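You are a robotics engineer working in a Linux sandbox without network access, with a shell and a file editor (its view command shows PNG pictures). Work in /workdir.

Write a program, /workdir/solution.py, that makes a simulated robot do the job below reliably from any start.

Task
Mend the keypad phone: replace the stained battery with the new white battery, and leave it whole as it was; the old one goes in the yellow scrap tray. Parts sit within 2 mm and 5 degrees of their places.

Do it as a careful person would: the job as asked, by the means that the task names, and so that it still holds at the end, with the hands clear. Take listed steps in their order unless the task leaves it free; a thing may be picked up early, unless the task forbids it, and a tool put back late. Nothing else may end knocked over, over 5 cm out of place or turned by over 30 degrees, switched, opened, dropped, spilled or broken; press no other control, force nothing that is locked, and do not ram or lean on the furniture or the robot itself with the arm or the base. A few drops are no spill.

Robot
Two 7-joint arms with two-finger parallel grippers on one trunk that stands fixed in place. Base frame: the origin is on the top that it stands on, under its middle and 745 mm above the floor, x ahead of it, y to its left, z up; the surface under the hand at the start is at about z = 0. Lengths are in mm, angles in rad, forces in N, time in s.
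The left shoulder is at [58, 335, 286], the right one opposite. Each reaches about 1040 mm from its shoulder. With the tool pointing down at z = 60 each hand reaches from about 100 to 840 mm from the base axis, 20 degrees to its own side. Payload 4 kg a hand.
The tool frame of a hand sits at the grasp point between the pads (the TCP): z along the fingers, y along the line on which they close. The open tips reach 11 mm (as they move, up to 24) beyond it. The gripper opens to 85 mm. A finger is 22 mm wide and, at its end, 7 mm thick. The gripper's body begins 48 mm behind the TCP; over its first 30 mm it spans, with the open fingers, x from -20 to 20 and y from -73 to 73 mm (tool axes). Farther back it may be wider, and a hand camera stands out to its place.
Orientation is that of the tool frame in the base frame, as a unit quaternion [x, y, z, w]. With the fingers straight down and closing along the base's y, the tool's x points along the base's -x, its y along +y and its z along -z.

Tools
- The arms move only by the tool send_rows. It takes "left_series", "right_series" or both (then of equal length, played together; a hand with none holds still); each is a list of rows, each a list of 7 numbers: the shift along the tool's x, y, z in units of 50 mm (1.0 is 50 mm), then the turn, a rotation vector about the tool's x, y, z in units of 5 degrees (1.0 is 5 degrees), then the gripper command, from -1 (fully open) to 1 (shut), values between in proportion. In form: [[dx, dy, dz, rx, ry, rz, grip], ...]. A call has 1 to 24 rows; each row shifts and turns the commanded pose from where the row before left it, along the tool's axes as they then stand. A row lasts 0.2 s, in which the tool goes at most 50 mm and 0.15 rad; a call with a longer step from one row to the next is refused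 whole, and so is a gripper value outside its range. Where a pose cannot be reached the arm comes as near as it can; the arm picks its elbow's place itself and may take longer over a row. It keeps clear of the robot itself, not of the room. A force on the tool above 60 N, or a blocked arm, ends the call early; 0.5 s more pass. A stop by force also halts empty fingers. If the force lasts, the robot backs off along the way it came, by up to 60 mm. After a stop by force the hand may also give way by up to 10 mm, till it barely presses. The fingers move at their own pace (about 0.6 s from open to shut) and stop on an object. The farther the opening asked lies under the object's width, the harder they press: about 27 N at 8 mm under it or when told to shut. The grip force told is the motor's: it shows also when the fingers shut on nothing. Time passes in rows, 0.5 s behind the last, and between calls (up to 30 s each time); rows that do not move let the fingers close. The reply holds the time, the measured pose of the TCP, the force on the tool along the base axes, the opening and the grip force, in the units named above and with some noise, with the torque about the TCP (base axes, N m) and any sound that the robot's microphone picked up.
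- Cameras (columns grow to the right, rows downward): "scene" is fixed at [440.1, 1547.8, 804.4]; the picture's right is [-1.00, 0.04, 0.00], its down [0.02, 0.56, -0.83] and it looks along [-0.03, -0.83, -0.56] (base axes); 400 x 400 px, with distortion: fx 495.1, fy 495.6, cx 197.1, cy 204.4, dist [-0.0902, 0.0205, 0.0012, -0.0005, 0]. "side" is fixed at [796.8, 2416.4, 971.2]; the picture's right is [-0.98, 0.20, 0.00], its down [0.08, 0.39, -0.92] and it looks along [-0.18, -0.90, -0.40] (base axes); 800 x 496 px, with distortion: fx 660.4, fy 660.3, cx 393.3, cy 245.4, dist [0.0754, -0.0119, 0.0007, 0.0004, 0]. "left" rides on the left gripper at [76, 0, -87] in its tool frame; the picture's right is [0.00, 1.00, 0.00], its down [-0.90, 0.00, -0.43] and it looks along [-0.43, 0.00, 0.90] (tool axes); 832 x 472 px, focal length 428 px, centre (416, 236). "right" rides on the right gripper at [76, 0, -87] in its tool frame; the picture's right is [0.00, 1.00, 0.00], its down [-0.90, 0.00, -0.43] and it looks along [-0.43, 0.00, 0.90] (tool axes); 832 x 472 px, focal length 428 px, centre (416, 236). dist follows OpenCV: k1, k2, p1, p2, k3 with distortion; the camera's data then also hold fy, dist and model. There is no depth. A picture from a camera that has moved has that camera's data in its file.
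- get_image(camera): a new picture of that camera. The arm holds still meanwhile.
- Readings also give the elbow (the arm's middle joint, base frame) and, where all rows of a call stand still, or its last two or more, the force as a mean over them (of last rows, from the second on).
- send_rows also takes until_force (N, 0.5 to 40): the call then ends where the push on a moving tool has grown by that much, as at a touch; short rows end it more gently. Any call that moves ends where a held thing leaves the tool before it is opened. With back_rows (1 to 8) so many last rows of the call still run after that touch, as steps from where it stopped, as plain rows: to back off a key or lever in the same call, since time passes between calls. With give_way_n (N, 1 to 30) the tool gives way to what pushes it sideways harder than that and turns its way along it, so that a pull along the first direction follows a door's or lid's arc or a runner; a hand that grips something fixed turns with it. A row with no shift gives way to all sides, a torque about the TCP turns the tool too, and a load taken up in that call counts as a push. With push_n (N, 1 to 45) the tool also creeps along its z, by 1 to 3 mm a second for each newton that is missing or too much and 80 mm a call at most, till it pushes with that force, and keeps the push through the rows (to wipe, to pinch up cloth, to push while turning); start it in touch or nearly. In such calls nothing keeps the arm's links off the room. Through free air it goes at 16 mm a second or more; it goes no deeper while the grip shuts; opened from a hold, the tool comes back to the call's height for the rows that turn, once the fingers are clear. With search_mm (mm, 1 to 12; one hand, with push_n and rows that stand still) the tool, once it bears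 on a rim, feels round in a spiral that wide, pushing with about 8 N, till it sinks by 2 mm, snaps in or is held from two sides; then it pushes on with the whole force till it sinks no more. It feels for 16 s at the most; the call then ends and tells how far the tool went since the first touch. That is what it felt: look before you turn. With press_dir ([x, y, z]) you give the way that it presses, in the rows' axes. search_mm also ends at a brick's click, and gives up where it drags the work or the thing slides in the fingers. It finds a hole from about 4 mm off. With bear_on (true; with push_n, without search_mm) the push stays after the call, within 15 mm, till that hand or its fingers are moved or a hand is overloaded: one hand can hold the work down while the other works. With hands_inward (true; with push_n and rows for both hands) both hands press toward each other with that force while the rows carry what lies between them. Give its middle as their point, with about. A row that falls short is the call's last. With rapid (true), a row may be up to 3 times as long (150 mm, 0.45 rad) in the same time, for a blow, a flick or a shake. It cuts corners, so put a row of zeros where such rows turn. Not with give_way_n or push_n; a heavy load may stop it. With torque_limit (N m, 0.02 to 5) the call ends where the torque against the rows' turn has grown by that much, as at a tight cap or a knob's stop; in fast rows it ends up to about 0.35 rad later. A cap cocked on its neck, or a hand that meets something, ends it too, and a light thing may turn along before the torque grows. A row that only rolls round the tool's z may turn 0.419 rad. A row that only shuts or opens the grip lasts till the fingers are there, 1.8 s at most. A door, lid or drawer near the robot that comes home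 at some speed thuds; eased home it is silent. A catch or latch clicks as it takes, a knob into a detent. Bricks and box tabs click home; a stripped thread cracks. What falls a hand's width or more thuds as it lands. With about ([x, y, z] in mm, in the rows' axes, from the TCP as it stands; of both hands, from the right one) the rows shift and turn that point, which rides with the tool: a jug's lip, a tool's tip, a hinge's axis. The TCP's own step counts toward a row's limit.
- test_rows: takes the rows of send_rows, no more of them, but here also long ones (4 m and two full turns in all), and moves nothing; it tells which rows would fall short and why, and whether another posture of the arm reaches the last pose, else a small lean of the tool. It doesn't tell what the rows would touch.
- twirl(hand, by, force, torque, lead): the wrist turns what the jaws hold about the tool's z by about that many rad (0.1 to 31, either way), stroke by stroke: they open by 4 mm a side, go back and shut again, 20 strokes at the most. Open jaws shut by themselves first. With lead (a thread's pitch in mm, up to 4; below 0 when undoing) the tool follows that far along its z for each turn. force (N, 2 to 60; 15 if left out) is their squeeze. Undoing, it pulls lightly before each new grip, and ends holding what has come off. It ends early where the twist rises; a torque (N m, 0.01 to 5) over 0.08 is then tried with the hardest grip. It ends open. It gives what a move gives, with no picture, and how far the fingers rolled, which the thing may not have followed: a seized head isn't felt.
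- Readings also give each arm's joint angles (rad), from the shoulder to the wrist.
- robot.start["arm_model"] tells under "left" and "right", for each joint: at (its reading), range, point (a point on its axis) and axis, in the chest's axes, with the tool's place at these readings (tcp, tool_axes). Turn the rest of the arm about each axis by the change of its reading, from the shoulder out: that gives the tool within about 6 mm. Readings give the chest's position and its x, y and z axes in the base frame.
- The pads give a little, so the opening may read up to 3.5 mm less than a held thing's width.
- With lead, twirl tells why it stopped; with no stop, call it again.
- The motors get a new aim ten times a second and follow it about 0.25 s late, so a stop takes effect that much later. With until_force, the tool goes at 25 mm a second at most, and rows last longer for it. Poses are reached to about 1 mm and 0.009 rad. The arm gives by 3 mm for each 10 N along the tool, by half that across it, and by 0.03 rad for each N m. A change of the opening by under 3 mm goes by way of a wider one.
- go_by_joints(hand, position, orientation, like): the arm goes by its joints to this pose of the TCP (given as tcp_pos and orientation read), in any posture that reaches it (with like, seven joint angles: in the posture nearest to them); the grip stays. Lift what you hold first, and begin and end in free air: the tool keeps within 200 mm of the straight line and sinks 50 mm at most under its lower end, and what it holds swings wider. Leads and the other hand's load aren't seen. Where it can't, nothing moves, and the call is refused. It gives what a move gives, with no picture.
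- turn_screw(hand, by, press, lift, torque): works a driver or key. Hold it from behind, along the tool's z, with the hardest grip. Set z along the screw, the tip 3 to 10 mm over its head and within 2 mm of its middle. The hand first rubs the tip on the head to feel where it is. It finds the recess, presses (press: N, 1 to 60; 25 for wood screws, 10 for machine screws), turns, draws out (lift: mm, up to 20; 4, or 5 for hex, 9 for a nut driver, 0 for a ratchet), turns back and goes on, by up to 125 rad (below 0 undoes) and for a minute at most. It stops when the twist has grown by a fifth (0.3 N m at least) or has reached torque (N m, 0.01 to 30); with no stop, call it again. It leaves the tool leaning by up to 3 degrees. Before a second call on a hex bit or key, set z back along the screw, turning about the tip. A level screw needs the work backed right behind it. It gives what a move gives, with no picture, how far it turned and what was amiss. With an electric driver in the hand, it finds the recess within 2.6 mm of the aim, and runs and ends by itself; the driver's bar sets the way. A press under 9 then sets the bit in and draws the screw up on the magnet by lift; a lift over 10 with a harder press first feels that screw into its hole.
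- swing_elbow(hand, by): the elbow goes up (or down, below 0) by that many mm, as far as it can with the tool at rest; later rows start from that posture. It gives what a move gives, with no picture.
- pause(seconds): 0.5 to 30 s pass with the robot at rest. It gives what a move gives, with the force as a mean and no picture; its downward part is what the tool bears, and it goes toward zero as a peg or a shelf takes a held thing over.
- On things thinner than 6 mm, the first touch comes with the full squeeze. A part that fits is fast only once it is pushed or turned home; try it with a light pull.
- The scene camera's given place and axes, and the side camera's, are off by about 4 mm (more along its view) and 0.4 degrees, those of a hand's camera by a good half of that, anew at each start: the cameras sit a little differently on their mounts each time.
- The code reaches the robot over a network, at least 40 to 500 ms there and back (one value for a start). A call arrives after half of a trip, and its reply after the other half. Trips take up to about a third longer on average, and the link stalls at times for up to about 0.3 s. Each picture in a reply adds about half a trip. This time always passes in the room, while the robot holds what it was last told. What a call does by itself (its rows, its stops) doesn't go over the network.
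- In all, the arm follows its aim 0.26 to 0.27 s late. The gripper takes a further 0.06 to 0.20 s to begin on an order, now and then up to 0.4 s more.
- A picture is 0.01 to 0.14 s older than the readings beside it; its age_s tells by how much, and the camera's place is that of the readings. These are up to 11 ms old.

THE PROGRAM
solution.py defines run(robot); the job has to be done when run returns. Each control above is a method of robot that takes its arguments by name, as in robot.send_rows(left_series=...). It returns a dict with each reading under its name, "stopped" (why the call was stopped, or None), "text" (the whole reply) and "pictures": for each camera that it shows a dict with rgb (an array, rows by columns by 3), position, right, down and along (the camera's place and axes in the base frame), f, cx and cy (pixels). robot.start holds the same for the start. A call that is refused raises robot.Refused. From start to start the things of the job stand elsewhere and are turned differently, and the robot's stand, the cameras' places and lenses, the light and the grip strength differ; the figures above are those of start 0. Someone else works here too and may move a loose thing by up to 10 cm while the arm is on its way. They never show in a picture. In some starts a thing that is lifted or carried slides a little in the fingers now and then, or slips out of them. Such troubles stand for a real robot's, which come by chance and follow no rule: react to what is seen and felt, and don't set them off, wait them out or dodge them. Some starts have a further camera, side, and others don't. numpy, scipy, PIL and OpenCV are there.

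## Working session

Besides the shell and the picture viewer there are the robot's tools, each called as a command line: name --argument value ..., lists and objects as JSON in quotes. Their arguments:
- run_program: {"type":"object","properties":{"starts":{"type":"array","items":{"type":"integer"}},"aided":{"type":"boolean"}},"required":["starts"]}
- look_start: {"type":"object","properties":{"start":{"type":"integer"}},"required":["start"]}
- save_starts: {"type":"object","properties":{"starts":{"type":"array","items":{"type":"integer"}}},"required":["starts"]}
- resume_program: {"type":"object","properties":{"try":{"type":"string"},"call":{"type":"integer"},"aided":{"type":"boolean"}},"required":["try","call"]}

Start 0 reads:
time: 0.0
left_tcp_pos: [383.5, 571.7, 343.4]
left_orientation: [0.0, 1.0, 0.0, 0.0]
left_contact_force: [0.4, -0.9, 0.8]
left_torque: [-0.01, -0.04, -0.01]
left_finger_gap: 85.1
left_grip_force: 0.0
left_joint angles: [-0.321, 0.225, 0.419, 1.499, -0.093, 1.436, -2.4]
left_elbow: [149.6, 367.7, 695.8]
right_tcp_pos: [369.6, 71.1, 220.2]
right_orientation: [0.0, 1.0, 0.0, 0.0]
right_contact_force: [-0.3, 0.0, 0.6]
right_torque: [0.0, -0.02, -0.02]
right_finger_gap: 85.3
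right_grip_force: 0.0
right_joint angles: [0.888, 0.538, -0.038, 1.417, 0.021, 1.187, 2.213]
right_elbow: [197.2, -165.5, 647.1]
chest position: [0.0, -0.1, 285.8]
chest axes: [[1.0, 0.0002, 0.0], [-0.0002, 1.0, 0.0], [0.0, 0.0, 1.0]]
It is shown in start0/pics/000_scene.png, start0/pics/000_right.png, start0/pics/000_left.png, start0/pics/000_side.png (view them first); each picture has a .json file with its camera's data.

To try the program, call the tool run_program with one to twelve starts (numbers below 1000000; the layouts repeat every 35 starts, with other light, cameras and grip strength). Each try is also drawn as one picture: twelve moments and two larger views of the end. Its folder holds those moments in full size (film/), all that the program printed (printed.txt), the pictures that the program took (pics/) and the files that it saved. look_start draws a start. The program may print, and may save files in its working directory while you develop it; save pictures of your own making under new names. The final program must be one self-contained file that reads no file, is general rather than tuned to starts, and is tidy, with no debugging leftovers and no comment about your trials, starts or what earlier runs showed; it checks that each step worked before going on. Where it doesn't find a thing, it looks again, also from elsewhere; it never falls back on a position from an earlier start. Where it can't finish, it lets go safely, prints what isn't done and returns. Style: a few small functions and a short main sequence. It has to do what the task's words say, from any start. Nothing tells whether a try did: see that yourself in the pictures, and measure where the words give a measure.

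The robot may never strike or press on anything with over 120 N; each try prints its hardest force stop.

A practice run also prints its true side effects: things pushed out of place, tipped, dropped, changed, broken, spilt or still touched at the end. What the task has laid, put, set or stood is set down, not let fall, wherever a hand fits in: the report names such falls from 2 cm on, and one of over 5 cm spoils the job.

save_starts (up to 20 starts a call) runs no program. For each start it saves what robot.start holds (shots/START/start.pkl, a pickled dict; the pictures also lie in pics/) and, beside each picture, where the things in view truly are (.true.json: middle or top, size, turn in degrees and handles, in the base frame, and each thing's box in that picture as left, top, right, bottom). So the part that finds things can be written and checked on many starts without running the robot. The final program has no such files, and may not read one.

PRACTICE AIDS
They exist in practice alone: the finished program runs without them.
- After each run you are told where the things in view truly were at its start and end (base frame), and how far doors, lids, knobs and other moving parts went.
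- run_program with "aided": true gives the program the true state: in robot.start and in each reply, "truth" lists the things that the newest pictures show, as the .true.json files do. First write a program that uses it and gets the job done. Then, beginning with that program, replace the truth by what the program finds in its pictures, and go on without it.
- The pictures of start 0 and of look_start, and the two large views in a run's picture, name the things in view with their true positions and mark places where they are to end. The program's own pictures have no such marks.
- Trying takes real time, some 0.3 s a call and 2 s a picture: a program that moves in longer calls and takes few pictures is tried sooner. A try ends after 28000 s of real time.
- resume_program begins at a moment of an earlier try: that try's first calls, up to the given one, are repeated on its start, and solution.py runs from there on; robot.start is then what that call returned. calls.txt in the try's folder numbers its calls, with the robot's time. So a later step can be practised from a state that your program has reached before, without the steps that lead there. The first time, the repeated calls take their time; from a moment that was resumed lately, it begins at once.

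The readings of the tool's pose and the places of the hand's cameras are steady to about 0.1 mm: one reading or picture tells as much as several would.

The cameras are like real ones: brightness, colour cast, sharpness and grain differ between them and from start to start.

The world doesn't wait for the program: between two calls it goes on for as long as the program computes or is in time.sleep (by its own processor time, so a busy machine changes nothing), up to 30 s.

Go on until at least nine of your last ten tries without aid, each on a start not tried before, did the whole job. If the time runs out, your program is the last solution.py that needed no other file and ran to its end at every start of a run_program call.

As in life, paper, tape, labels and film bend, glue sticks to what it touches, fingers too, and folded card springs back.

```bash
cd /workdir; ls -laR . | head -50; nproc; python3 --version; for f in start0/pics/*.json; do echo $f; cat $f; echo; done
```

```text
.:
total 16
drwxr-xr-x  4 agent agent 4096 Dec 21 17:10 .
drwxr-xr-x 22 root  root  4096 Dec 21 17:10 ..
drwxr-xr-x  2 agent agent 4096 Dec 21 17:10 pics
drwxr-xr-x  3 agent agent 4096 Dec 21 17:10 start0

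./pics:
total 8
drwxr-xr-x 2 agent agent 4096 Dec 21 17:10 .
drwxr-xr-x 4 agent agent 4096 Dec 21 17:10 ..

./start0:
total 12
drwxr-xr-x 3 agent agent 4096 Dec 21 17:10 .
drwxr-xr-x 4 agent agent 4096 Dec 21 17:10 ..
drwxr-xr-x 2 agent agent 4096 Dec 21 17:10 pics

./start0/pics:
total 1588
drwxr-xr-x 2 agent agent   4096 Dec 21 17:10 .
drwxr-xr-x 3 agent agent   4096 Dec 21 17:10 ..
-rw-r--r-- 1 agent agent    194 Jan  1  1970 000_left.json
-rw-r--r-- 1 agent agent 483618 Jan  1  1970 000_left.png
-rw-r--r-- 1 agent agent    187 Jan  1  1970 000_right.json
-rw-r--r-- 1 agent agent 412045 Jan  1  1970 000_right.png
-rw-r--r-- 1 agent agent    275 Jan  1  1970 000_scene.json
-rw-r--r-- 1 agent agent 219936 Jan  1  1970 000_scene.png
-rw-r--r-- 1 agent agent    274 Jan  1  1970 000_side.json
-rw-r--r-- 1 agent agent 477555 Jan  1  1970 000_side.png
2
Python 3.13.15
start0/pics/000_left.json
{"position": [307.7, 572.0, 430.7], "right": [-0.0004, 1.0, -0.0003], "down": [0.9019, 0.0004, 0.4319], "along": [0.4319, -0.0001, -0.9019], "f": 428.0, "cx": 416.0, "cy": 236.0, "age_s": 0.086}
start0/pics/000_right.json
{"position": [293.6, 70.9, 306.4], "right": [-0.0001, 1.0, -0.0001], "down": [0.9019, 0.0001, 0.4318], "along": [0.4318, 0.0, -0.9019], "f": 428.0, "cx": 416.0, "cy": 236.0, "age_s": 0.1}
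start0/pics/000_scene.json
{"position": [440.1, 1547.8, 804.4], "right": [-0.9994, 0.0351, 0.0], "down": [0.0196, 0.5568, -0.8304], "along": [-0.0292, -0.8299, -0.5571], "f": 495.1, "cx": 197.1, "cy": 204.4, "fy": 495.6, "dist": [-0.0902, 0.0205, 0.0012, -0.0005, 0], "model": "radial", "age_s": 0.075}
start0/pics/000_side.json
{"position": [796.8, 2416.4, 971.2], "right": [-0.9799, 0.1997, 0.0], "down": [0.0797, 0.3912, -0.9168], "along": [-0.1831, -0.8984, -0.3993], "f": 660.4, "cx": 393.3, "cy": 245.4, "fy": 660.3, "dist": [0.0754, -0.0119, 0.0007, 0.0004, 0], "model": "radial", "age_s": 0.073}
```

View /workdir/start0/pics/000_scene.png

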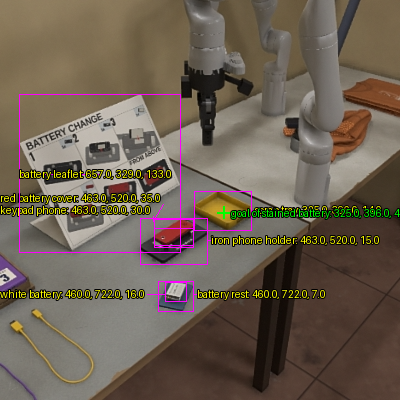

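View /workdir/start0/pics/000_right.png

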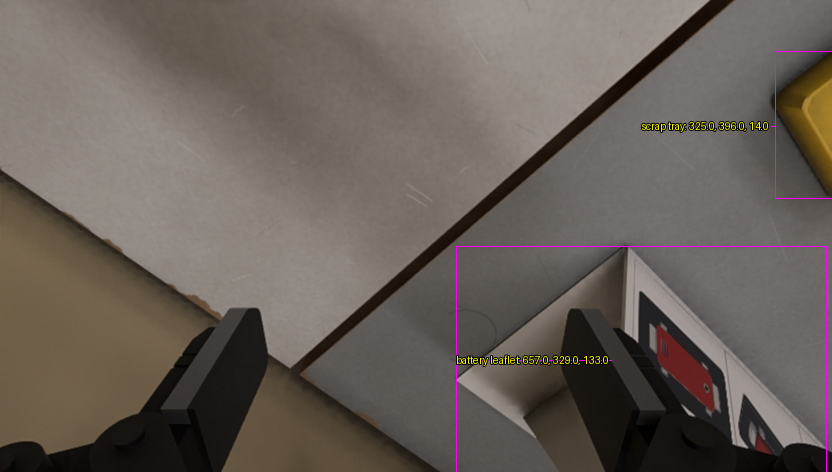

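View /workdir/start0/pics/000_left.png

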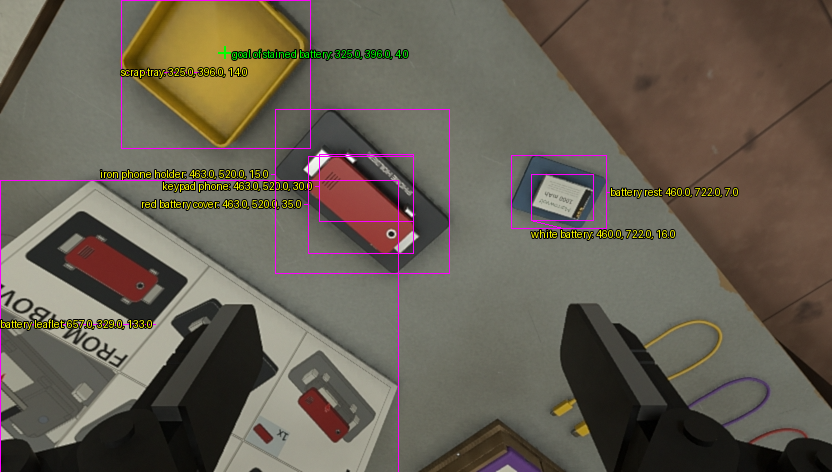

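View /workdir/start0/pics/000_side.png

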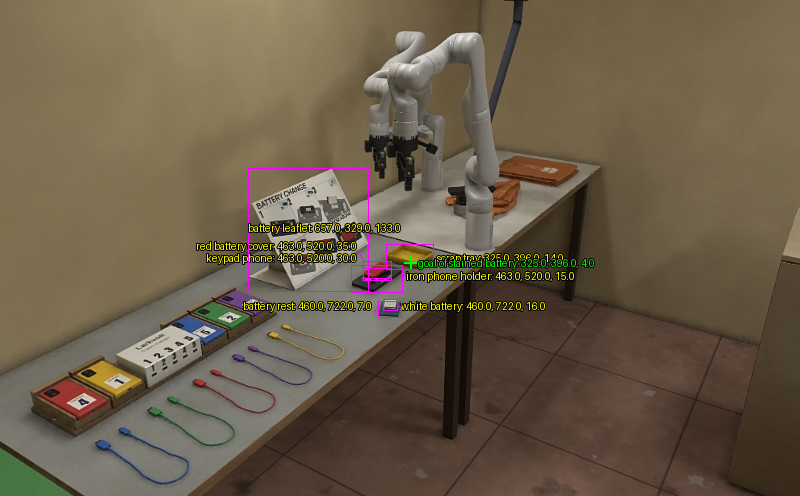

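save_starts --starts '[0,1,2,3,4,5,6,7,8,9,10,11,12,13,14,15,16,17,18,19]'

```text
shots/0: start.pkl, pics/000_scene.true.json, pics/000_right.true.json, pics/000_left.true.json, pics/000_side.true.json
shots/1: start.pkl, pics/000_scene.true.json, pics/000_right.true.json, pics/000_left.true.json, pics/000_side.true.json
shots/2: start.pkl, pics/000_scene.true.json, pics/000_right.true.json, pics/000_left.true.json, pics/000_side.true.json
shots/3: start.pkl, pics/000_scene.true.json, pics/000_right.true.json, pics/000_left.true.json, pics/000_side.true.json
shots/4: start.pkl, pics/000_scene.true.json, pics/000_right.true.json, pics/000_left.true.json, pics/000_side.true.json
shots/5: start.pkl, pics/000_scene.true.json, pics/000_right.true.json, pics/000_left.true.json, pics/000_side.true.json
shots/6: start.pkl, pics/000_scene.true.json, pics/000_right.true.json, pics/000_left.true.json, pics/000_side.true.json
shots/7: start.pkl, pics/000_scene.true.json, pics/000_right.true.json, pics/000_left.true.json, pics/000_side.true.json
shots/8: start.pkl, pics/000_scene.true.json, pics/000_right.true.json, pics/000_left.true.json, pics/000_side.true.json
shots/9: start.pkl, pics/000_scene.true.json, pics/000_right.true.json, pics/000_left.true.json, pics/000_side.true.json
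shots/10: start.pkl, pics/000_scene.true.json, pics/000_right.true.json, pics/000_left.true.json, pics/000_side.true.json
shots/11: start.pkl, pics/000_scene.true.json, pics/000_right.true.json, pics/000_left.true.json, pics/000_side.true.json
shots/12: start.pkl, pics/000_scene.true.json, pics/000_right.true.json, pics/000_left.true.json, pics/000_side.true.json
shots/13: start.pkl, pics/000_scene.true.json, pics/000_right.true.json, pics/000_left.true.json, pics/000_side.true.json
shots/14: start.pkl, pics/000_scene.true.json, pics/000_right.true.json, pics/000_left.true.json, pics/000_side.true.json
shots/15: start.pkl, pics/000_scene.true.json, pics/000_right.true.json, pics/000_left.true.json, pics/000_side.true.json
shots/16: start.pkl, pics/000_scene.true.json, pics/000_right.true.json, pics/000_left.true.json, pics/000_side.true.json
shots/17: start.pkl, pics/000_scene.true.json, pics/000_right.true.json, pics/000_left.true.json, pics/000_side.true.json
shots/18: start.pkl, pics/000_scene.true.json, pics/000_right.true.json, pics/000_left.true.json, pics/000_side.true.json
shots/19: start.pkl, pics/000_scene.true.json, pics/000_right.true.json, pics/000_left.true.json, pics/000_side.true.json
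```

save_starts --starts '[20,21,22,23,24,25,26,27,28,29,30,31,32,33,34]'

```text
shots/20: start.pkl, pics/000_scene.true.json, pics/000_right.true.json, pics/000_left.true.json, pics/000_side.true.json
shots/21: start.pkl, pics/000_scene.true.json, pics/000_right.true.json, pics/000_left.true.json, pics/000_side.true.json
shots/22: start.pkl, pics/000_scene.true.json, pics/000_right.true.json, pics/000_left.true.json, pics/000_side.true.json
shots/23: start.pkl, pics/000_scene.true.json, pics/000_right.true.json, pics/000_left.true.json, pics/000_side.true.json
shots/24: start.pkl, pics/000_scene.true.json, pics/000_right.true.json, pics/000_left.true.json, pics/000_side.true.json
shots/25: start.pkl, pics/000_scene.true.json, pics/000_right.true.json, pics/000_left.true.json, pics/000_side.true.json
shots/26: start.pkl, pics/000_scene.true.json, pics/000_right.true.json, pics/000_left.true.json, pics/000_side.true.json
shots/27: start.pkl, pics/000_scene.true.json, pics/000_right.true.json, pics/000_left.true.json, pics/000_side.true.json
shots/28: start.pkl, pics/000_scene.true.json, pics/000_right.true.json, pics/000_left.true.json, pics/000_side.true.json
shots/29: start.pkl, pics/000_scene.true.json, pics/000_right.true.json, pics/000_left.true.json, pics/000_side.true.json
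shots/30: start.pkl, pics/000_scene.true.json, pics/000_right.true.json, pics/000_left.true.json, pics/000_side.true.json
shots/31: start.pkl, pics/000_scene.true.json, pics/000_right.true.json, pics/000_left.true.json, pics/000_side.true.json
shots/32: start.pkl, pics/000_scene.true.json, pics/000_right.true.json, pics/000_left.true.json, pics/000_side.true.json
shots/33: start.pkl, pics/000_scene.true.json, pics/000_right.true.json, pics/000_left.true.json, pics/000_side.true.json
shots/34: start.pkl, pics/000_scene.true.json, pics/000_right.true.json, pics/000_left.true.json, pics/000_side.true.json
```

```bash
cd /workdir; ls -R shots/0; cat shots/0/pics/000_left.true.json; echo; cat shots/0/pics/000_scene.true.json; python3 -c "
import pickle
s=pickle.load(open('shots/0/start.pkl','rb'))
for k,v in s.items():
    if k=='pictures':
        for c,p in v.items(): print(c,{a:(b if a!='rgb' else b.shape) for a,b in p.items()})
    else: print(k,':',v)
"
```

```text
shots/0:
pics
start.pkl

shots/0/pics:
000_left.json
000_left.png
000_left.true.json
000_right.json
000_right.png
000_right.true.json
000_scene.json
000_scene.png
000_scene.true.json
000_side.json
000_side.png
000_side.true.json
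{"time_s": 0.0, "things": [{"name": "white battery", "centre": [460.0, 722.0, 16.0], "size": [52.0, 34.0, 6.0], "yaw": -108.0, "tilt": 0, "foot_top_z": [13.0, 19.0], "box": [531, 174, 593, 220]}, {"name": "keypad phone", "centre": [463.0, 520.0, 30.0], "size": [106.0, 46.0, 12.0], "yaw": -135.0, "tilt": 0, "foot_top_z": [24.0, 36.0], "box": [319, 154, 413, 221]}, {"name": "red battery cover", "centre": [463.0, 520.0, 35.0], "size": [106.0, 46.0, 7.0], "yaw": -135.0, "tilt": 0, "foot_top_z": [31.0, 38.0], "box": [308, 156, 413, 253]}, {"name": "yellow scrap tray", "top": [325.0, 396.0, 4.0], "size": [100.0, 120.0], "yaw": -135.0}, {"name": "iron phone holder", "centre": [463.0, 520.0, 15.0], "size": [170.0, 90.0, 29.0], "yaw": -135.0, "tilt": 0, "foot_top_z": [0.0, 29.0], "box": [275, 109, 449, 273]}, {"name": "battery rest", "centre": [460.0, 722.0, 7.0], "size": [84.0, 60.0, 13.0], "yaw": -108.0, "tilt": 0, "foot_top_z": [0.0, 13.0], "box": [511, 155, 606, 228]}, {"name": "scrap tray", "centre": [325.0, 396.0, 14.0], "size": [110.0, 130.0, 28.0], "yaw": -135.0, "tilt": 0, "foot_top_z": [0.0, 28.0], "box": [121, 0, 310, 148]}, {"name": "battery leaflet", "centre": [657.0, 329.0, 133.0], "size": [420.0, 193.0, 265.0], "yaw": -132.0, "tilt": 0, "foot_top_z": [0.0, 265.0], "box": [0, 180, 398, 472]}]}
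{"time_s": 0.0, "things": [{"name": "white battery", "centre": [460.0, 722.0, 16.0], "size": [52.0, 34.0, 6.0], "yaw": -108.0, "tilt": 0, "foot_top_z": [13.0, 19.0], "box": [165, 282, 186, 301]}, {"name": "keypad phone", "centre": [463.0, 520.0, 30.0], "size": [106.0, 46.0, 12.0], "yaw": -135.0, "tilt": 0, "foot_top_z": [24.0, 36.0], "box": [154, 228, 193, 247]}, {"name": "red battery cover", "centre": [463.0, 520.0, 35.0], "size": [106.0, 46.0, 7.0], "yaw": -135.0, "tilt": 0, "foot_top_z": [31.0, 38.0], "box": [154, 219, 193, 245]}, {"name": "yellow scrap tray", "top": [325.0, 396.0, 4.0], "size": [100.0, 120.0], "yaw": -135.0}, {"name": "iron phone holder", "centre": [463.0, 520.0, 15.0], "size": [170.0, 90.0, 29.0], "yaw": -135.0, "tilt": 0, "foot_top_z": [0.0, 29.0], "box": [140, 218, 207, 264]}, {"name": "battery rest", "centre": [460.0, 722.0, 7.0], "size": [84.0, 60.0, 13.0], "yaw": -108.0, "tilt": 0, "foot_top_z": [0.0, 13.0], "box": [158, 281, 193, 311]}, {"name": "scrap tray", "centre": [325.0, 396.0, 14.0], "size": [110.0, 130.0, 28.0], "yaw": -135.0, "tilt": 0, "foot_top_z": [0.0, 28.0], "box": [194, 191, 251, 230]}, {"name": "battery leaflet", "centre": [657.0, 329.0, 133.0], "size": [420.0, 193.0, 265.0], "yaw": -132.0, "tilt": 0, "foot_top_z": [0.0, 265.0], "box": [19, 94, 180, 252]}]}stopped : None
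text : time: 0.0
left_tcp_pos: [383.5, 571.7, 343.4]
left_orientation: [0.0, 1.0, 0.0, 0.0]
left_contact_force: [0.4, -0.9, 0.8]
left_torque: [-0.01, -0.04, -0.01]
left_finger_gap: 85.1
left_grip_force: 0.0
left_joint angles: [-0.321, 0.225, 0.419, 1.499, -0.093, 1.436, -2.4]
left_elbow: [149.6, 367.7, 695.8]
right_tcp_pos: [369.6, 71.1, 220.2]
right_orientation: [0.0, 1.0, 0.0, 0.0]
right_contact_force: [-0.3, 0.0, 0.6]
right_torque: [0.0, -0.02, -0.02]
right_finger_gap: 85.3
right_grip_force: 0.0
right_joint angles: [0.888, 0.538, -0.038, 1.417, 0.021, 1.187, 2.213]
right_elbow: [197.2, -165.5, 647.1]
chest position: [0.0, -0.1, 285.8]
chest axes: [[1.0, 0.0002, 0.0], [-0.0002, 1.0, 0.0], [0.0, 0.0, 1.0]]
time : 0.0
left_tcp_pos : [383.5, 571.7, 343.4]
left_orientation : [0.0, 1.0, 0.0, 0.0]
left_contact_force : [0.4, -0.9, 0.8]
left_torque : [-0.01, -0.04, -0.01]
left_finger_gap : 85.1
left_grip_force : 0.0
left_joint angles : [-0.321, 0.225, 0.419, 1.499, -0.093, 1.436, -2.4]
left_elbow : [149.6, 367.7, 695.8]
right_tcp_pos : [369.6, 71.1, 220.2]
right_orientation : [0.0, 1.0, 0.0, 0.0]
right_contact_force : [-0.3, 0.0, 0.6]
right_torque : [0.0, -0.02, -0.02]
right_finger_gap : 85.3
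right_grip_force : 0.0
right_joint angles : [0.888, 0.538, -0.038, 1.417, 0.021, 1.187, 2.213]
right_elbow : [197.2, -165.5, 647.1]
chest position : [0.0, -0.1, 285.8]
chest axes : [[1.0, 0.0002, 0.0], [-0.0002, 1.0, 0.0], [0.0, 0.0, 1.0]]
scene {'position': array([ 440.1, 1547.8,  804.4]), 'right': array([-0.9994,  0.0351,  0.    ]), 'down': array([ 0.0196,  0.5568, -0.8304]), 'along': array([-0.0292, -0.8299, -0.5571]), 'f': 495.1, 'cx': 197.1, 'cy': 204.4, 'fy': 495.6, 'dist': array([-0.0902,  0.0205,  0.0012, -0.0005,  0.    ]), 'model': 'radial', 'age_s': 0.075, 'rgb': (400, 400, 3)}
right {'position': array([293.6,  70.9, 306.4]), 'right': array([-1.e-04,  1.e+00, -1.e-04]), 'down': array([9.019e-01, 1.000e-04, 4.318e-01]), 'along': array([ 0.4318,  0.    , -0.9019]), 'f': 428.0, 'cx': 416.0, 'cy': 236.0, 'age_s': 0.1, 'rgb': (472, 832, 3)}
left {'position': array([307.7, 572. , 430.7]), 'right': array([-4.e-04,  1.e+00, -3.e-04]), 'down': array([9.019e-01, 4.000e-04, 4.319e-01]), 'along': array([ 4.319e-01, -1.000e-04, -9.019e-01]), 'f': 428.0, 'cx': 416.0, 'cy': 236.0, 'age_s': 0.086, 'rgb': (472, 832, 3)}
side {'position': array([ 796.8, 2416.4,  971.2]), 'right': array([-0.9799,  0.1997,  0.    ]), 'down': array([ 0.0797,  0.3912, -0.9168]), 'along': array([-0.1831, -0.8984, -0.3993]), 'f': 660.4, 'cx': 393.3, 'cy': 245.4, 'fy': 660.3, 'dist': array([ 0.0754, -0.0119,  0.0007,  0.0004,  0.    ]), 'model': 'radial', 'age_s': 0.073, 'rgb': (496, 800, 3)}
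arm_model : {'left': {'at': [-0.32062, 0.2248, 0.41905, 1.49959, -0.09163, 1.43676, -2.3993], 'range': [[-3.05433, 3.05433], [-2.19911, 2.19911], [-3.05433, 3.05433], [0.03491, 2.53073], [-3.05433, 3.05433], [-2.04204, 2.04204], [-3.05433, 3.05433]], 'point': [[60.0, 330.0, -128.3], [58.3, 335.1, 0.0], [100.8, 355.9, 205.1], [149.5, 366.0, 409.6], [305.9, 500.9, 381.2], [383.4, 571.8, 367.0], [383.5, 571.6, 199.5]], 'axis': [[0.0, 0.0, -1.0], [-0.3152, 0.949, 0.0], [0.2115, 0.0703, 0.9748], [-0.6643, 0.7419, 0.0907], [0.7301, 0.6701, -0.1338], [-0.6762, 0.7367, 0.0], [-0.0001, -0.0001, -1.0]], 'slides': [False, False, False, False, False, False, False], 'tcp': [383.5, 571.6, 57.5], 'tool_axes': [[-1.0, -0.0003, 0.0001], [-0.0003, 1.0, -0.0001], [-0.0001, -0.0001, -1.0]]}, 'right': {'at': [0.8875, 0.53756, -0.03805, 1.41721, 0.02112, 1.187, 2.21378], 'range': [[-3.05433, 3.05433], [-2.19911, 2.19911], [-3.05433, 3.05433], [0.03491, 2.53073], [-3.05433, 3.05433], [-2.04204, 2.04204], [-3.05433, 3.05433]], 'point': [[60.0, -330.0, -128.3], [64.2, -333.4, 0.0], [137.1, -253.9, 180.7], [200.1, -166.5, 361.6], [310.9, -7.9, 283.7], [369.6, 70.8, 244.0], [369.5, 70.9, 76.6]], 'axis': [[0.0, 0.0, 1.0], [-0.7755, 0.6314, 0.0], [-0.3233, -0.3971, -0.8589], [-0.7955, 0.6056, 0.0195], [-0.5559, -0.7422, 0.3743], [-0.8004, 0.5994, -0.0001], [-0.0001, 0.0, 1.0]], 'slides': [False, False, False, False, False, False, False], 'tcp': [369.5, 70.9, -65.5], 'tool_axes': [[-1.0, -0.0002, -0.0001], [-0.0002, 1.0, 0.0], [0.0001, 0.0, -1.0]]}}
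```

```bash
cd /workdir; cat > lay.py <<'E'
import pickle, json, glob, numpy as np
from PIL import Image
for s in range(35):
    st=pickle.load(open(f'shots/{s}/start.pkl','rb'))
    th={}
    for f in glob.glob(f'shots/{s}/pics/*.true.json'):
        for t in json.load(open(f))['things']: th[t['name']]=t
    print(s, list(st['pictures']), 'L',st['left_tcp_pos'],'R',st['right_tcp_pos'], st['chest position'])
    for n,t in th.items():
        if n in('yellow scrap tray',): continue
        print('     ',n,t.get('centre'),t['size'],t['yaw'])
E
python3 lay.py
```

```text
0 ['scene', 'right', 'left', 'side'] L [383.5, 571.7, 343.4] R [369.6, 71.1, 220.2] [0.0, -0.1, 285.8]
      white battery [460.0, 722.0, 16.0] [52.0, 34.0, 6.0] -108.0
      keypad phone [463.0, 520.0, 30.0] [106.0, 46.0, 12.0] -135.0
      red battery cover [463.0, 520.0, 35.0] [106.0, 46.0, 7.0] -135.0
      iron phone holder [463.0, 520.0, 15.0] [170.0, 90.0, 29.0] -135.0
      battery rest [460.0, 722.0, 7.0] [84.0, 60.0, 13.0] -108.0
      scrap tray [325.0, 396.0, 14.0] [110.0, 130.0, 28.0] -135.0
      battery leaflet [657.0, 329.0, 133.0] [420.0, 193.0, 265.0] -132.0
1 ['scene', 'right', 'left', 'side'] L [375.7, -12.8, 264.6] R [412.1, -629.6, 291.4] [-0.4, -0.4, 285.8]
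      white battery [773.0, -441.0, 16.0] [52.0, 34.0, 6.0] 132.0
      keypad phone [625.0, -428.0, 30.0] [106.0, 46.0, 12.0] 135.0
      red battery cover [625.0, -428.0, 35.0] [106.0, 46.0, 7.0] 135.0
      battery leaflet [452.0, -606.0, 133.0] [420.0, 193.0, 265.0] 119.0
      scrap tray [502.0, -290.0, 14.0] [110.0, 130.0, 28.0] 135.0
      iron phone holder [625.0, -428.0, 15.0] [170.0, 90.0, 29.0] 135.0
2 ['scene', 'right', 'left', 'side'] L [427.8, 458.6, 290.7] R [370.7, 65.2, 220.3] [-0.0, -0.1, 285.8]
      white battery [637.0, 618.0, 16.0] [52.0, 34.0, 6.0] -100.0
      keypad phone [463.0, 520.0, 30.0] [106.0, 46.0, 12.0] -135.0
      red battery cover [463.0, 520.0, 35.0] [106.0, 46.0, 7.0] -135.0
      iron phone holder [463.0, 520.0, 15.0] [170.0, 90.0, 29.0] -135.0
      scrap tray [325.0, 396.0, 14.0] [110.0, 130.0, 28.0] -135.0
      battery leaflet [686.0, 350.0, 133.0] [420.0, 193.0, 265.0] -138.0
      battery rest [637.0, 618.0, 7.0] [84.0, 60.0, 13.0] -100.0
3 ['scene', 'right', 'left', 'side'] L [409.4, 475.0, 279.3] R [374.1, 39.0, 288.6] [0.1, -0.0, 286.0]
      white battery [443.0, 658.0, 16.0] [52.0, 34.0, 6.0] -149.0
      keypad phone [463.0, 520.0, 30.0] [106.0, 46.0, 12.0] -135.0
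      red battery cover [463.0, 520.0, 35.0] [106.0, 46.0, 7.0] -135.0
      iron phone holder [463.0, 520.0, 15.0] [170.0, 90.0, 29.0] -135.0
      scrap tray [325.0, 396.0, 14.0] [110.0, 130.0, 28.0] -135.0
      battery rest [443.0, 658.0, 7.0] [84.0, 60.0, 13.0] -149.0
      battery leaflet [709.0, 423.0, 133.0] [420.0, 193.0, 265.0] -123.0
4 ['scene', 'right', 'left', 'side'] L [427.7, 489.8, 302.5] R [373.9, 41.7, 280.6] [-0.1, -0.0, 285.8]
      white battery [596.0, 654.0, 16.0] [52.0, 34.0, 6.0] -114.0
      keypad phone [463.0, 520.0, 30.0] [106.0, 46.0, 12.0] -135.0
      red battery cover [463.0, 520.0, 35.0] [106.0, 46.0, 7.0] -135.0
      iron phone holder [463.0, 520.0, 15.0] [170.0, 90.0, 29.0] -135.0
      scrap tray [325.0, 396.0, 14.0] [110.0, 130.0, 28.0] -135.0
      battery leaflet [604.0, 278.0, 133.0] [420.0, 193.0, 265.0] -137.0
      battery rest [596.0, 654.0, 7.0] [84.0, 60.0, 13.0] -114.0
5 ['scene', 'right', 'left', 'side'] L [454.9, 493.2, 314.5] R [376.3, 3.1, 248.8] [-0.0, -0.1, 285.8]
      white battery [453.0, 730.0, 16.0] [52.0, 34.0, 6.0] -156.0
      keypad phone [463.0, 520.0, 30.0] [106.0, 46.0, 12.0] -135.0
      red battery cover [463.0, 520.0, 35.0] [106.0, 46.0, 7.0] -135.0
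      iron phone holder [463.0, 520.0, 15.0] [170.0, 90.0, 29.0] -135.0
      battery leaflet [619.0, 324.0, 133.0] [420.0, 193.0, 265.0] -131.0
      scrap tray [325.0, 396.0, 14.0] [110.0, 130.0, 28.0] -135.0
      battery rest [453.0, 730.0, 7.0] [84.0, 60.0, 13.0] -156.0
6 ['scene', 'right', 'left', 'side'] L [535.4, -96.4, 249.4] R [436.9, -612.7, 285.3] [0.1, 0.0, 285.7]
      white battery [813.0, -454.0, 16.0] [52.0, 34.0, 6.0] 125.0
      keypad phone [626.0, -428.0, 30.0] [106.0, 46.0, 12.0] 135.0
      red battery cover [626.0, -428.0, 35.0] [106.0, 46.0, 7.0] 135.0
      battery leaflet [457.0, -624.0, 133.0] [420.0, 193.0, 265.0] 115.0
      scrap tray [502.0, -290.0, 14.0] [110.0, 130.0, 28.0] 135.0
      iron phone holder [626.0, -428.0, 15.0] [170.0, 90.0, 29.0] 135.0
7 ['scene', 'right', 'left', 'side'] L [451.2, 601.9, 245.5] R [369.3, 72.1, 350.3] [0.0, -0.0, 285.9]
      white battery [538.0, 668.0, 16.0] [52.0, 34.0, 6.0] -158.0
      keypad phone [463.0, 520.0, 30.0] [106.0, 46.0, 12.0] -135.0
      red battery cover [463.0, 520.0, 35.0] [106.0, 46.0, 7.0] -135.0
      iron phone holder [463.0, 520.0, 15.0] [170.0, 90.0, 29.0] -135.0
      battery rest [538.0, 668.0, 7.0] [84.0, 60.0, 13.0] -158.0
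      battery leaflet [571.0, 335.0, 133.0] [420.0, 193.0, 265.0] -143.0
      scrap tray [325.0, 396.0, 14.0] [110.0, 130.0, 28.0] -135.0
      small yellow plug [771.0, 769.0, 4.0] [12.0, 8.0, 30.0] -135.0Traceback (most recent call last):
  File "/workdir/lay.py", line 11, in <module>
    print('     ',n,t.get('centre'),t['size'],t['yaw'])
                                    ~^^^^^^^^
KeyError: 'size'
```

```bash
cd /workdir; cat > lay.py <<'E'
import pickle, json, glob, numpy as np
from PIL import Image
for s in range(35):
    st=pickle.load(open(f'shots/{s}/start.pkl','rb'))
    th={}
    for f in glob.glob(f'shots/{s}/pics/*.true.json'):
        for t in json.load(open(f))['things']: th[t['name']]=t
    g=lambda n:(tuple(int(v) for v in th[n]['centre']),int(th[n]['yaw'])) if n in th else None
    print(s, 'side' in st['pictures'], 'L',[int(v) for v in st['left_tcp_pos']],'R',[int(v) for v in st['right_tcp_pos']],'ph',g('keypad phone'),'wb',g('white battery'),'tray',g('scrap tray'),'lf',g('battery leaflet'), [n for n in th if n not in('keypad phone','white battery','scrap tray','battery leaflet','yellow scrap tray','iron phone holder','battery rest','red battery cover')], th['keypad phone']['size'],th['white battery']['size'])
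E
python3 lay.py
python3 - <<'E'
from PIL import Image
import pickle,numpy as np
for part,(a,b) in enumerate([(0,12),(12,24),(24,35)]):
    M=Image.new('RGB',(4*400,3*400))
    for i,s in enumerate(range(a,b)):
        st=pickle.load(open(f'/workdir/shots/{s}/start.pkl','rb'))
        im=Image.fromarray(st['pictures']['scene']['rgb']); print(s,im.size,st['pictures']['scene']['position'], {k:v['rgb'].shape for k,v in st['pictures'].items()}, st['pictures']['left']['f'])
        im.thumbnail((400,400))
        M.paste(im,(i%4*400,i//4*400))
    M.save(f'/workdir/m_scene{part}.png')
E
```

```text
0 True L [383, 571, 343] R [369, 71, 220] ph ((463, 520, 30), -135) wb ((460, 722, 16), -108) tray ((325, 396, 14), -135) lf ((657, 329, 133), -132) [] [106.0, 46.0, 12.0] [52.0, 34.0, 6.0]
1 True L [375, -12, 264] R [412, -629, 291] ph ((625, -428, 30), 135) wb ((773, -441, 16), 132) tray ((502, -290, 14), 135) lf ((452, -606, 133), 119) [] [106.0, 46.0, 12.0] [52.0, 34.0, 6.0]
2 True L [427, 458, 290] R [370, 65, 220] ph ((463, 520, 30), -135) wb ((637, 618, 16), -100) tray ((325, 396, 14), -135) lf ((686, 350, 133), -138) [] [106.0, 46.0, 12.0] [52.0, 34.0, 6.0]
3 True L [409, 475, 279] R [374, 39, 288] ph ((463, 520, 30), -135) wb ((443, 658, 16), -149) tray ((325, 396, 14), -135) lf ((709, 423, 133), -123) [] [106.0, 46.0, 12.0] [52.0, 34.0, 6.0]
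4 True L [427, 489, 302] R [373, 41, 280] ph ((463, 520, 30), -135) wb ((596, 654, 16), -114) tray ((325, 396, 14), -135) lf ((604, 278, 133), -137) [] [106.0, 46.0, 12.0] [52.0, 34.0, 6.0]
5 True L [454, 493, 314] R [376, 3, 248] ph ((463, 520, 30), -135) wb ((453, 730, 16), -156) tray ((325, 396, 14), -135) lf ((619, 324, 133), -131) [] [106.0, 46.0, 12.0] [52.0, 34.0, 6.0]
6 True L [535, -96, 249] R [436, -612, 285] ph ((626, -428, 30), 135) wb ((813, -454, 16), 125) tray ((502, -290, 14), 135) lf ((457, -624, 133), 115) [] [106.0, 46.0, 12.0] [52.0, 34.0, 6.0]
7 True L [451, 601, 245] R [369, 72, 350] ph ((463, 520, 30), -135) wb ((538, 668, 16), -158) tray ((325, 396, 14), -135) lf ((571, 335, 133), -143) ['small yellow plug', 'yellow lead'] [106.0, 46.0, 12.0] [52.0, 34.0, 6.0]
8 True L [447, 620, 283] R [375, 20, 242] ph ((463, 520, 30), -135) wb ((461, 683, 16), -99) tray ((325, 396, 14), -135) lf ((612, 352, 133), -125) [] [106.0, 46.0, 12.0] [52.0, 34.0, 6.0]
9 True L [429, 608, 246] R [375, 28, 252] ph ((463, 520, 30), -135) wb ((479, 714, 16), -105) tray ((325, 396, 14), -135) lf ((706, 363, 133), -119) ['small yellow plug'] [106.0, 46.0, 12.0] [52.0, 34.0, 6.0]
10 True L [372, 504, 344] R [376, 6, 349] ph ((463, 520, 30), -135) wb ((586, 640, 16), -163) tray ((325, 396, 14), -135) lf ((672, 462, 133), -133) [] [106.0, 46.0, 12.0] [52.0, 34.0, 6.0]
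11 True L [455, 547, 252] R [451, 85, 242] ph ((463, 520, 30), -135) wb ((434, 661, 16), -148) tray ((325, 396, 14), -135) lf ((702, 387, 133), -117) [] [106.0, 46.0, 12.0] [52.0, 34.0, 6.0]
12 True L [454, 515, 318] R [372, 54, 270] ph ((463, 520, 30), -135) wb ((587, 497, 16), -150) tray ((325, 396, 14), -135) lf ((670, 330, 133), -128) [] [106.0, 46.0, 12.0] [52.0, 34.0, 6.0]
13 True L [438, 472, 327] R [371, 63, 250] ph ((463, 520, 30), -135) wb ((616, 604, 16), -145) tray ((325, 396, 14), -135) lf ((693, 395, 133), -129) [] [106.0, 46.0, 12.0] [52.0, 34.0, 6.0]
14 True L [436, 568, 262] R [372, 52, 296] ph ((463, 520, 30), -135) wb ((606, 640, 16), -99) tray ((325, 396, 14), -135) lf ((563, 353, 133), -137) [] [106.0, 46.0, 12.0] [52.0, 34.0, 6.0]
15 True L [406, 618, 305] R [374, 37, 302] ph ((463, 520, 30), -135) wb ((577, 663, 16), -124) tray ((325, 396, 14), -135) lf ((705, 429, 133), -136) [] [106.0, 46.0, 12.0] [52.0, 34.0, 6.0]
16 True L [441, 489, 249] R [374, 37, 292] ph ((463, 520, 30), -135) wb ((613, 642, 16), -127) tray ((325, 396, 14), -135) lf ((656, 387, 133), -146) [] [106.0, 46.0, 12.0] [52.0, 34.0, 6.0]
17 True L [422, 570, 262] R [374, 37, 262] ph ((463, 520, 30), -135) wb ((560, 697, 16), -146) tray ((325, 396, 14), -135) lf ((593, 319, 133), -116) [] [106.0, 46.0, 12.0] [52.0, 34.0, 6.0]
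18 True L [465, 551, 278] R [373, 46, 307] ph ((463, 520, 30), -135) wb ((617, 650, 16), -164) tray ((325, 396, 14), -135) lf ((668, 380, 133), -122) [] [106.0, 46.0, 12.0] [52.0, 34.0, 6.0]
19 True L [472, 551, 339] R [376, 7, 247] ph ((463, 520, 30), -135) wb ((553, 712, 16), -113) tray ((325, 396, 14), -135) lf ((620, 416, 133), -137) [] [106.0, 46.0, 12.0] [52.0, 34.0, 6.0]
20 True L [433, 541, 324] R [374, 33, 280] ph ((463, 520, 30), -135) wb ((466, 668, 16), -122) tray ((325, 396, 14), -135) lf ((653, 372, 133), -134) [] [106.0, 46.0, 12.0] [52.0, 34.0, 6.0]
21 True L [414, 621, 264] R [375, 19, 341] ph ((463, 520, 30), -135) wb ((435, 680, 16), -174) tray ((325, 396, 14), -135) lf ((642, 357, 133), -117) [] [106.0, 46.0, 12.0] [52.0, 34.0, 6.0]
22 True L [449, 639, 276] R [374, 32, 273] ph ((463, 520, 30), -135) wb ((582, 685, 16), -168) tray ((325, 396, 14), -135) lf None ['small yellow plug', 'yellow lead'] [106.0, 46.0, 12.0] [52.0, 34.0, 6.0]
23 True L [414, 471, 272] R [376, 4, 315] ph ((463, 520, 30), -135) wb ((464, 659, 16), -145) tray ((325, 396, 14), -135) lf ((621, 270, 133), -136) [] [106.0, 46.0, 12.0] [52.0, 34.0, 6.0]
24 True L [389, 491, 310] R [376, 0, 332] ph ((463, 520, 30), -135) wb ((578, 630, 16), -125) tray ((325, 396, 14), -135) lf ((574, 330, 133), -133) [] [106.0, 46.0, 12.0] [52.0, 34.0, 6.0]
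25 True L [442, 513, 348] R [376, 2, 339] ph ((463, 520, 30), -135) wb ((404, 636, 16), -161) tray ((325, 396, 14), -135) lf ((680, 312, 133), -151) [] [106.0, 46.0, 12.0] [52.0, 34.0, 6.0]
26 True L [441, 583, 301] R [372, 52, 295] ph ((463, 520, 30), -135) wb ((621, 677, 16), -140) tray ((325, 396, 14), -135) lf ((657, 404, 133), -129) [] [106.0, 46.0, 12.0] [52.0, 34.0, 6.0]
27 True L [429, 463, 312] R [372, 48, 266] ph ((463, 520, 30), -135) wb ((598, 628, 16), -148) tray ((325, 396, 14), -135) lf ((693, 444, 133), -144) [] [106.0, 46.0, 12.0] [52.0, 34.0, 6.0]
28 True L [469, 599, 268] R [371, 60, 333] ph ((463, 520, 30), -135) wb ((444, 664, 16), -137) tray ((325, 396, 14), -135) lf ((650, 366, 133), -121) ['small yellow plug', 'yellow lead'] [106.0, 46.0, 12.0] [52.0, 34.0, 6.0]
29 True L [443, 607, 250] R [374, 38, 290] ph ((463, 520, 30), -135) wb ((569, 706, 16), -121) tray ((325, 396, 14), -135) lf ((636, 297, 133), -148) ['small yellow plug', 'yellow lead'] [106.0, 46.0, 12.0] [52.0, 34.0, 6.0]
30 True L [420, 648, 309] R [376, 9, 244] ph ((463, 520, 30), -135) wb ((670, 610, 16), -139) tray ((325, 396, 14), -135) lf ((613, 298, 133), -132) [] [106.0, 46.0, 12.0] [52.0, 34.0, 6.0]
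31 True L [461, 594, 280] R [451, 90, 294] ph ((463, 520, 30), -135) wb ((560, 652, 16), -130) tray ((325, 396, 14), -135) lf ((669, 415, 133), -122) [] [106.0, 46.0, 12.0] [52.0, 34.0, 6.0]
32 True L [424, 621, 318] R [375, 15, 309] ph ((463, 520, 30), -135) wb ((580, 681, 16), -170) tray ((325, 396, 14), -135) lf ((647, 256, 133), -146) [] [106.0, 46.0, 12.0] [52.0, 34.0, 6.0]
33 True L [406, 477, 312] R [376, 16, 342] ph ((463, 520, 30), -135) wb ((419, 663, 16), -99) tray ((325, 396, 14), -135) lf ((654, 438, 133), -130) [] [106.0, 46.0, 12.0] [52.0, 34.0, 6.0]
34 True L [479, 579, 253] R [376, 6, 303] ph ((463, 520, 30), -135) wb ((418, 696, 16), -148) tray ((325, 396, 14), -135) lf ((739, 343, 133), -142) ['small yellow plug', 'yellow lead'] [106.0, 46.0, 12.0] [52.0, 34.0, 6.0]
0 (400, 400) [ 440.1 1547.8  804.4] {'scene': (400, 400, 3), 'right': (472, 832, 3), 'left': (472, 832, 3), 'side': (496, 800, 3)} 428.0
1 (400, 400) [581.2 347.3 804. ] {'scene': (400, 400, 3), 'right': (472, 832, 3), 'left': (472, 832, 3), 'side': (496, 800, 3)} 428.0
2 (400, 400) [ 646.4 1171.4  584.6] {'scene': (400, 400, 3), 'right': (472, 832, 3), 'left': (472, 832, 3), 'side': (496, 800, 3)} 428.0
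3 (400, 400) [ 420.9 1166.3  781.2] {'scene': (400, 400, 3), 'right': (472, 832, 3), 'left': (472, 832, 3), 'side': (496, 800, 3)} 428.0
4 (400, 400) [ 496.  1144.5  697.6] {'scene': (400, 400, 3), 'right': (472, 832, 3), 'left': (472, 832, 3), 'side': (496, 800, 3)} 428.0
5 (400, 400) [ 632.7 1199.8  645.5] {'scene': (400, 400, 3), 'right': (472, 832, 3), 'left': (472, 832, 3), 'side': (496, 800, 3)} 428.0
6 (400, 400) [1524.5 -795.   885.9] {'scene': (400, 400, 3), 'right': (472, 832, 3), 'left': (472, 832, 3), 'side': (496, 800, 3)} 428.0
7 (400, 400) [971.7 817.1 732.3] {'scene': (400, 400, 3), 'right': (472, 832, 3), 'left': (472, 832, 3), 'side': (496, 800, 3)} 428.0
8 (400, 400) [ 352.8 1384.   987.4] {'scene': (400, 400, 3), 'right': (472, 832, 3), 'left': (472, 832, 3), 'side': (496, 800, 3)} 428.0
9 (400, 400) [ 284.6 1829.4 1100.3] {'scene': (400, 400, 3), 'right': (472, 832, 3), 'left': (472, 832, 3), 'side': (496, 800, 3)} 428.0
10 (400, 400) [ 640.3 1187.6  672.1] {'scene': (400, 400, 3), 'right': (472, 832, 3), 'left': (472, 832, 3), 'side': (496, 800, 3)} 428.0
11 (400, 400) [ 489.9 1042.8  845. ] {'scene': (400, 400, 3), 'right': (472, 832, 3), 'left': (472, 832, 3), 'side': (496, 800, 3)} 428.0
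12 (400, 400) [ 628.4 1363.7  866.3] {'scene': (400, 400, 3), 'right': (472, 832, 3), 'left': (472, 832, 3), 'side': (496, 800, 3)} 428.0
13 (400, 400) [ 478.8 1386.2  937.2] {'scene': (400, 400, 3), 'right': (472, 832, 3), 'left': (472, 832, 3), 'side': (496, 800, 3)} 428.0
14 (400, 400) [ 93.5 -65.1 805. ] {'scene': (400, 400, 3), 'right': (472, 832, 3), 'left': (472, 832, 3), 'side': (496, 800, 3)} 428.0
15 (400, 400) [ 755.4 1312.4 1025.6] {'scene': (400, 400, 3), 'right': (472, 832, 3), 'left': (472, 832, 3), 'side': (496, 800, 3)} 428.0
16 (400, 400) [-343.1  602.8 1141.9] {'scene': (400, 400, 3), 'right': (472, 832, 3), 'left': (472, 832, 3), 'side': (496, 800, 3)} 428.0
17 (400, 400) [ 208.1 1181.9  651.8] {'scene': (400, 400, 3), 'right': (472, 832, 3), 'left': (472, 832, 3), 'side': (496, 800, 3)} 428.0
18 (400, 400) [ 354.9 1182.7  669.5] {'scene': (400, 400, 3), 'right': (472, 832, 3), 'left': (472, 832, 3), 'side': (496, 800, 3)} 428.0
19 (400, 400) [ 561.2 1238.1  607.7] {'scene': (400, 400, 3), 'right': (472, 832, 3), 'left': (472, 832, 3), 'side': (496, 800, 3)} 428.0
20 (400, 400) [ 696.6 1170.6  600.3] {'scene': (400, 400, 3), 'right': (472, 832, 3), 'left': (472, 832, 3), 'side': (496, 800, 3)} 428.0
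21 (400, 400) [ 120.9 1156.8  699.4] {'scene': (400, 400, 3), 'right': (472, 832, 3), 'left': (472, 832, 3), 'side': (496, 800, 3)} 428.0
22 (400, 400) [ 740.2 1132.   643.5] {'scene': (400, 400, 3), 'right': (472, 832, 3), 'left': (472, 832, 3), 'side': (496, 800, 3)} 428.0
23 (400, 400) [ 683.4 1067.9  710.5] {'scene': (400, 400, 3), 'right': (472, 832, 3), 'left': (472, 832, 3), 'side': (496, 800, 3)} 428.0
24 (400, 400) [ 470.3 1084.   772.6] {'scene': (400, 400, 3), 'right': (472, 832, 3), 'left': (472, 832, 3), 'side': (496, 800, 3)} 428.0
25 (400, 400) [ 751.5 1192.6 1140.8] {'scene': (400, 400, 3), 'right': (472, 832, 3), 'left': (472, 832, 3), 'side': (496, 800, 3)} 428.0
26 (400, 400) [ 434.8 1103.   788.3] {'scene': (400, 400, 3), 'right': (472, 832, 3), 'left': (472, 832, 3), 'side': (496, 800, 3)} 428.0
27 (400, 400) [ 690.9 1004.9  830.2] {'scene': (400, 400, 3), 'right': (472, 832, 3), 'left': (472, 832, 3), 'side': (496, 800, 3)} 428.0
28 (400, 400) [ 341.3 1236.7  614.2] {'scene': (400, 400, 3), 'right': (472, 832, 3), 'left': (472, 832, 3), 'side': (496, 800, 3)} 428.0
29 (400, 400) [ 940.  1050.   630.2] {'scene': (400, 400, 3), 'right': (472, 832, 3), 'left': (472, 832, 3), 'side': (496, 800, 3)} 428.0
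30 (400, 400) [ 774.1 2187.4 1355. ] {'scene': (400, 400, 3), 'right': (472, 832, 3), 'left': (472, 832, 3), 'side': (496, 800, 3)} 428.0
31 (400, 400) [ 522.7 1115.3  715.7] {'scene': (400, 400, 3), 'right': (472, 832, 3), 'left': (472, 832, 3), 'side': (496, 800, 3)} 428.0
32 (400, 400) [706.5 953.6 873.1] {'scene': (400, 400, 3), 'right': (472, 832, 3), 'left': (472, 832, 3), 'side': (496, 800, 3)} 428.0
33 (400, 400) [ 387.1 1073.7  908.7] {'scene': (400, 400, 3), 'right': (472, 832, 3), 'left': (472, 832, 3), 'side': (496, 800, 3)} 428.0
34 (400, 400) [-400.7  589.5  736.3] {'scene': (400, 400, 3), 'right': (472, 832, 3), 'left': (472, 832, 3), 'side': (496, 800, 3)} 428.0
```

View /workdir/m_scene0.png

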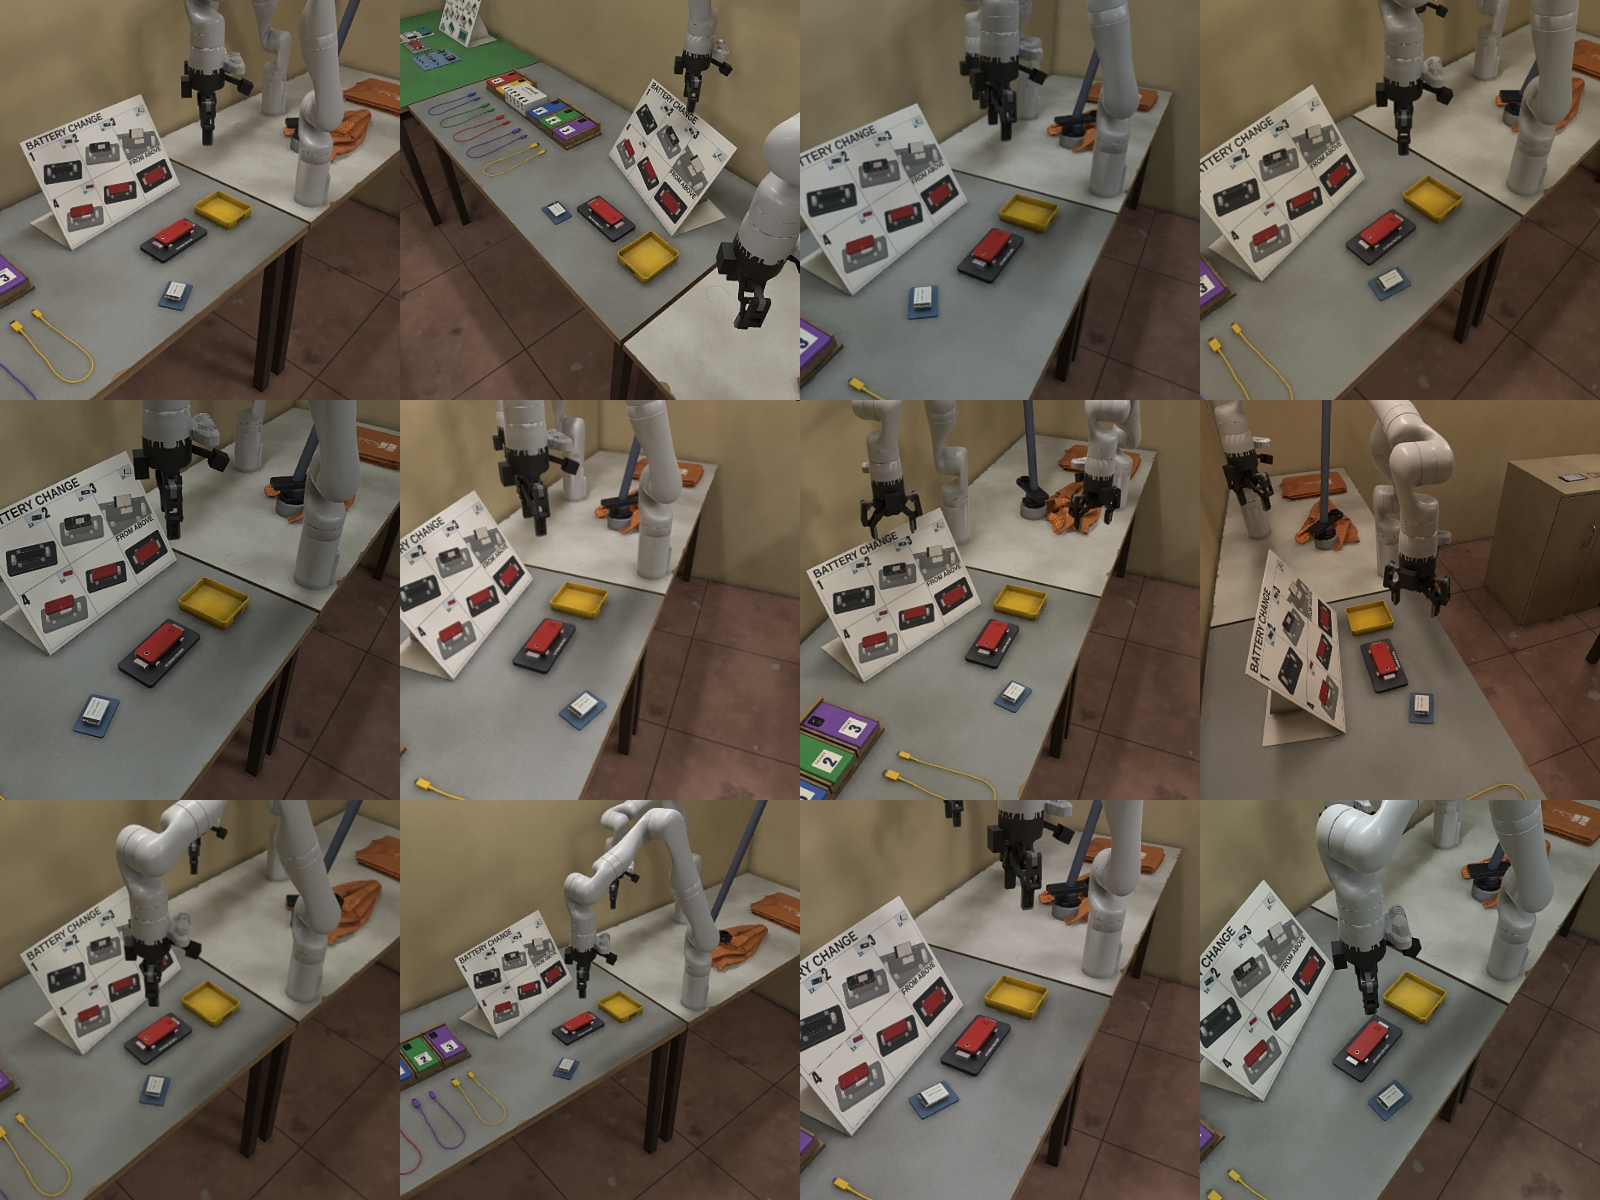

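look_start --start 1

```text
time: 0.0
left_tcp_pos: [375.7, -12.8, 264.6]
left_orientation: [0.0, 1.0, 0.0, 0.0]
left_contact_force: [0.0, -0.1, 0.7]
left_torque: [-0.01, -0.05, 0.02]
left_finger_gap: 85.3
left_grip_force: 0.1
left_joint angles: [0.862, 0.408, 0.059, 1.48, -0.024, 1.255, 2.342]
left_elbow: [175.1, 205.4, 673.7]
right_tcp_pos: [412.1, -629.6, 291.4]
right_orientation: [0.0, 1.0, 0.0, 0.0]
right_contact_force: [0.7, -0.1, 0.9]
right_torque: [-0.02, -0.01, 0.02]
right_finger_gap: 85.1
right_grip_force: 0.1
right_joint angles: [-0.572, 0.382, 0.199, 1.436, -0.075, 1.332, -2.367]
right_elbow: [187.5, -420.1, 679.6]
chest position: [-0.4, -0.4, 285.8]
chest axes: [[1.0, 0.0, 0.0], [0.0, 1.0, 0.0], [0.0, 0.0, 1.0]]
pictures: runs/003_start1/pics/000_scene.png, runs/003_start1/pics/000_right.png, runs/003_start1/pics/000_left.png, runs/003_start1/pics/000_side.png
```

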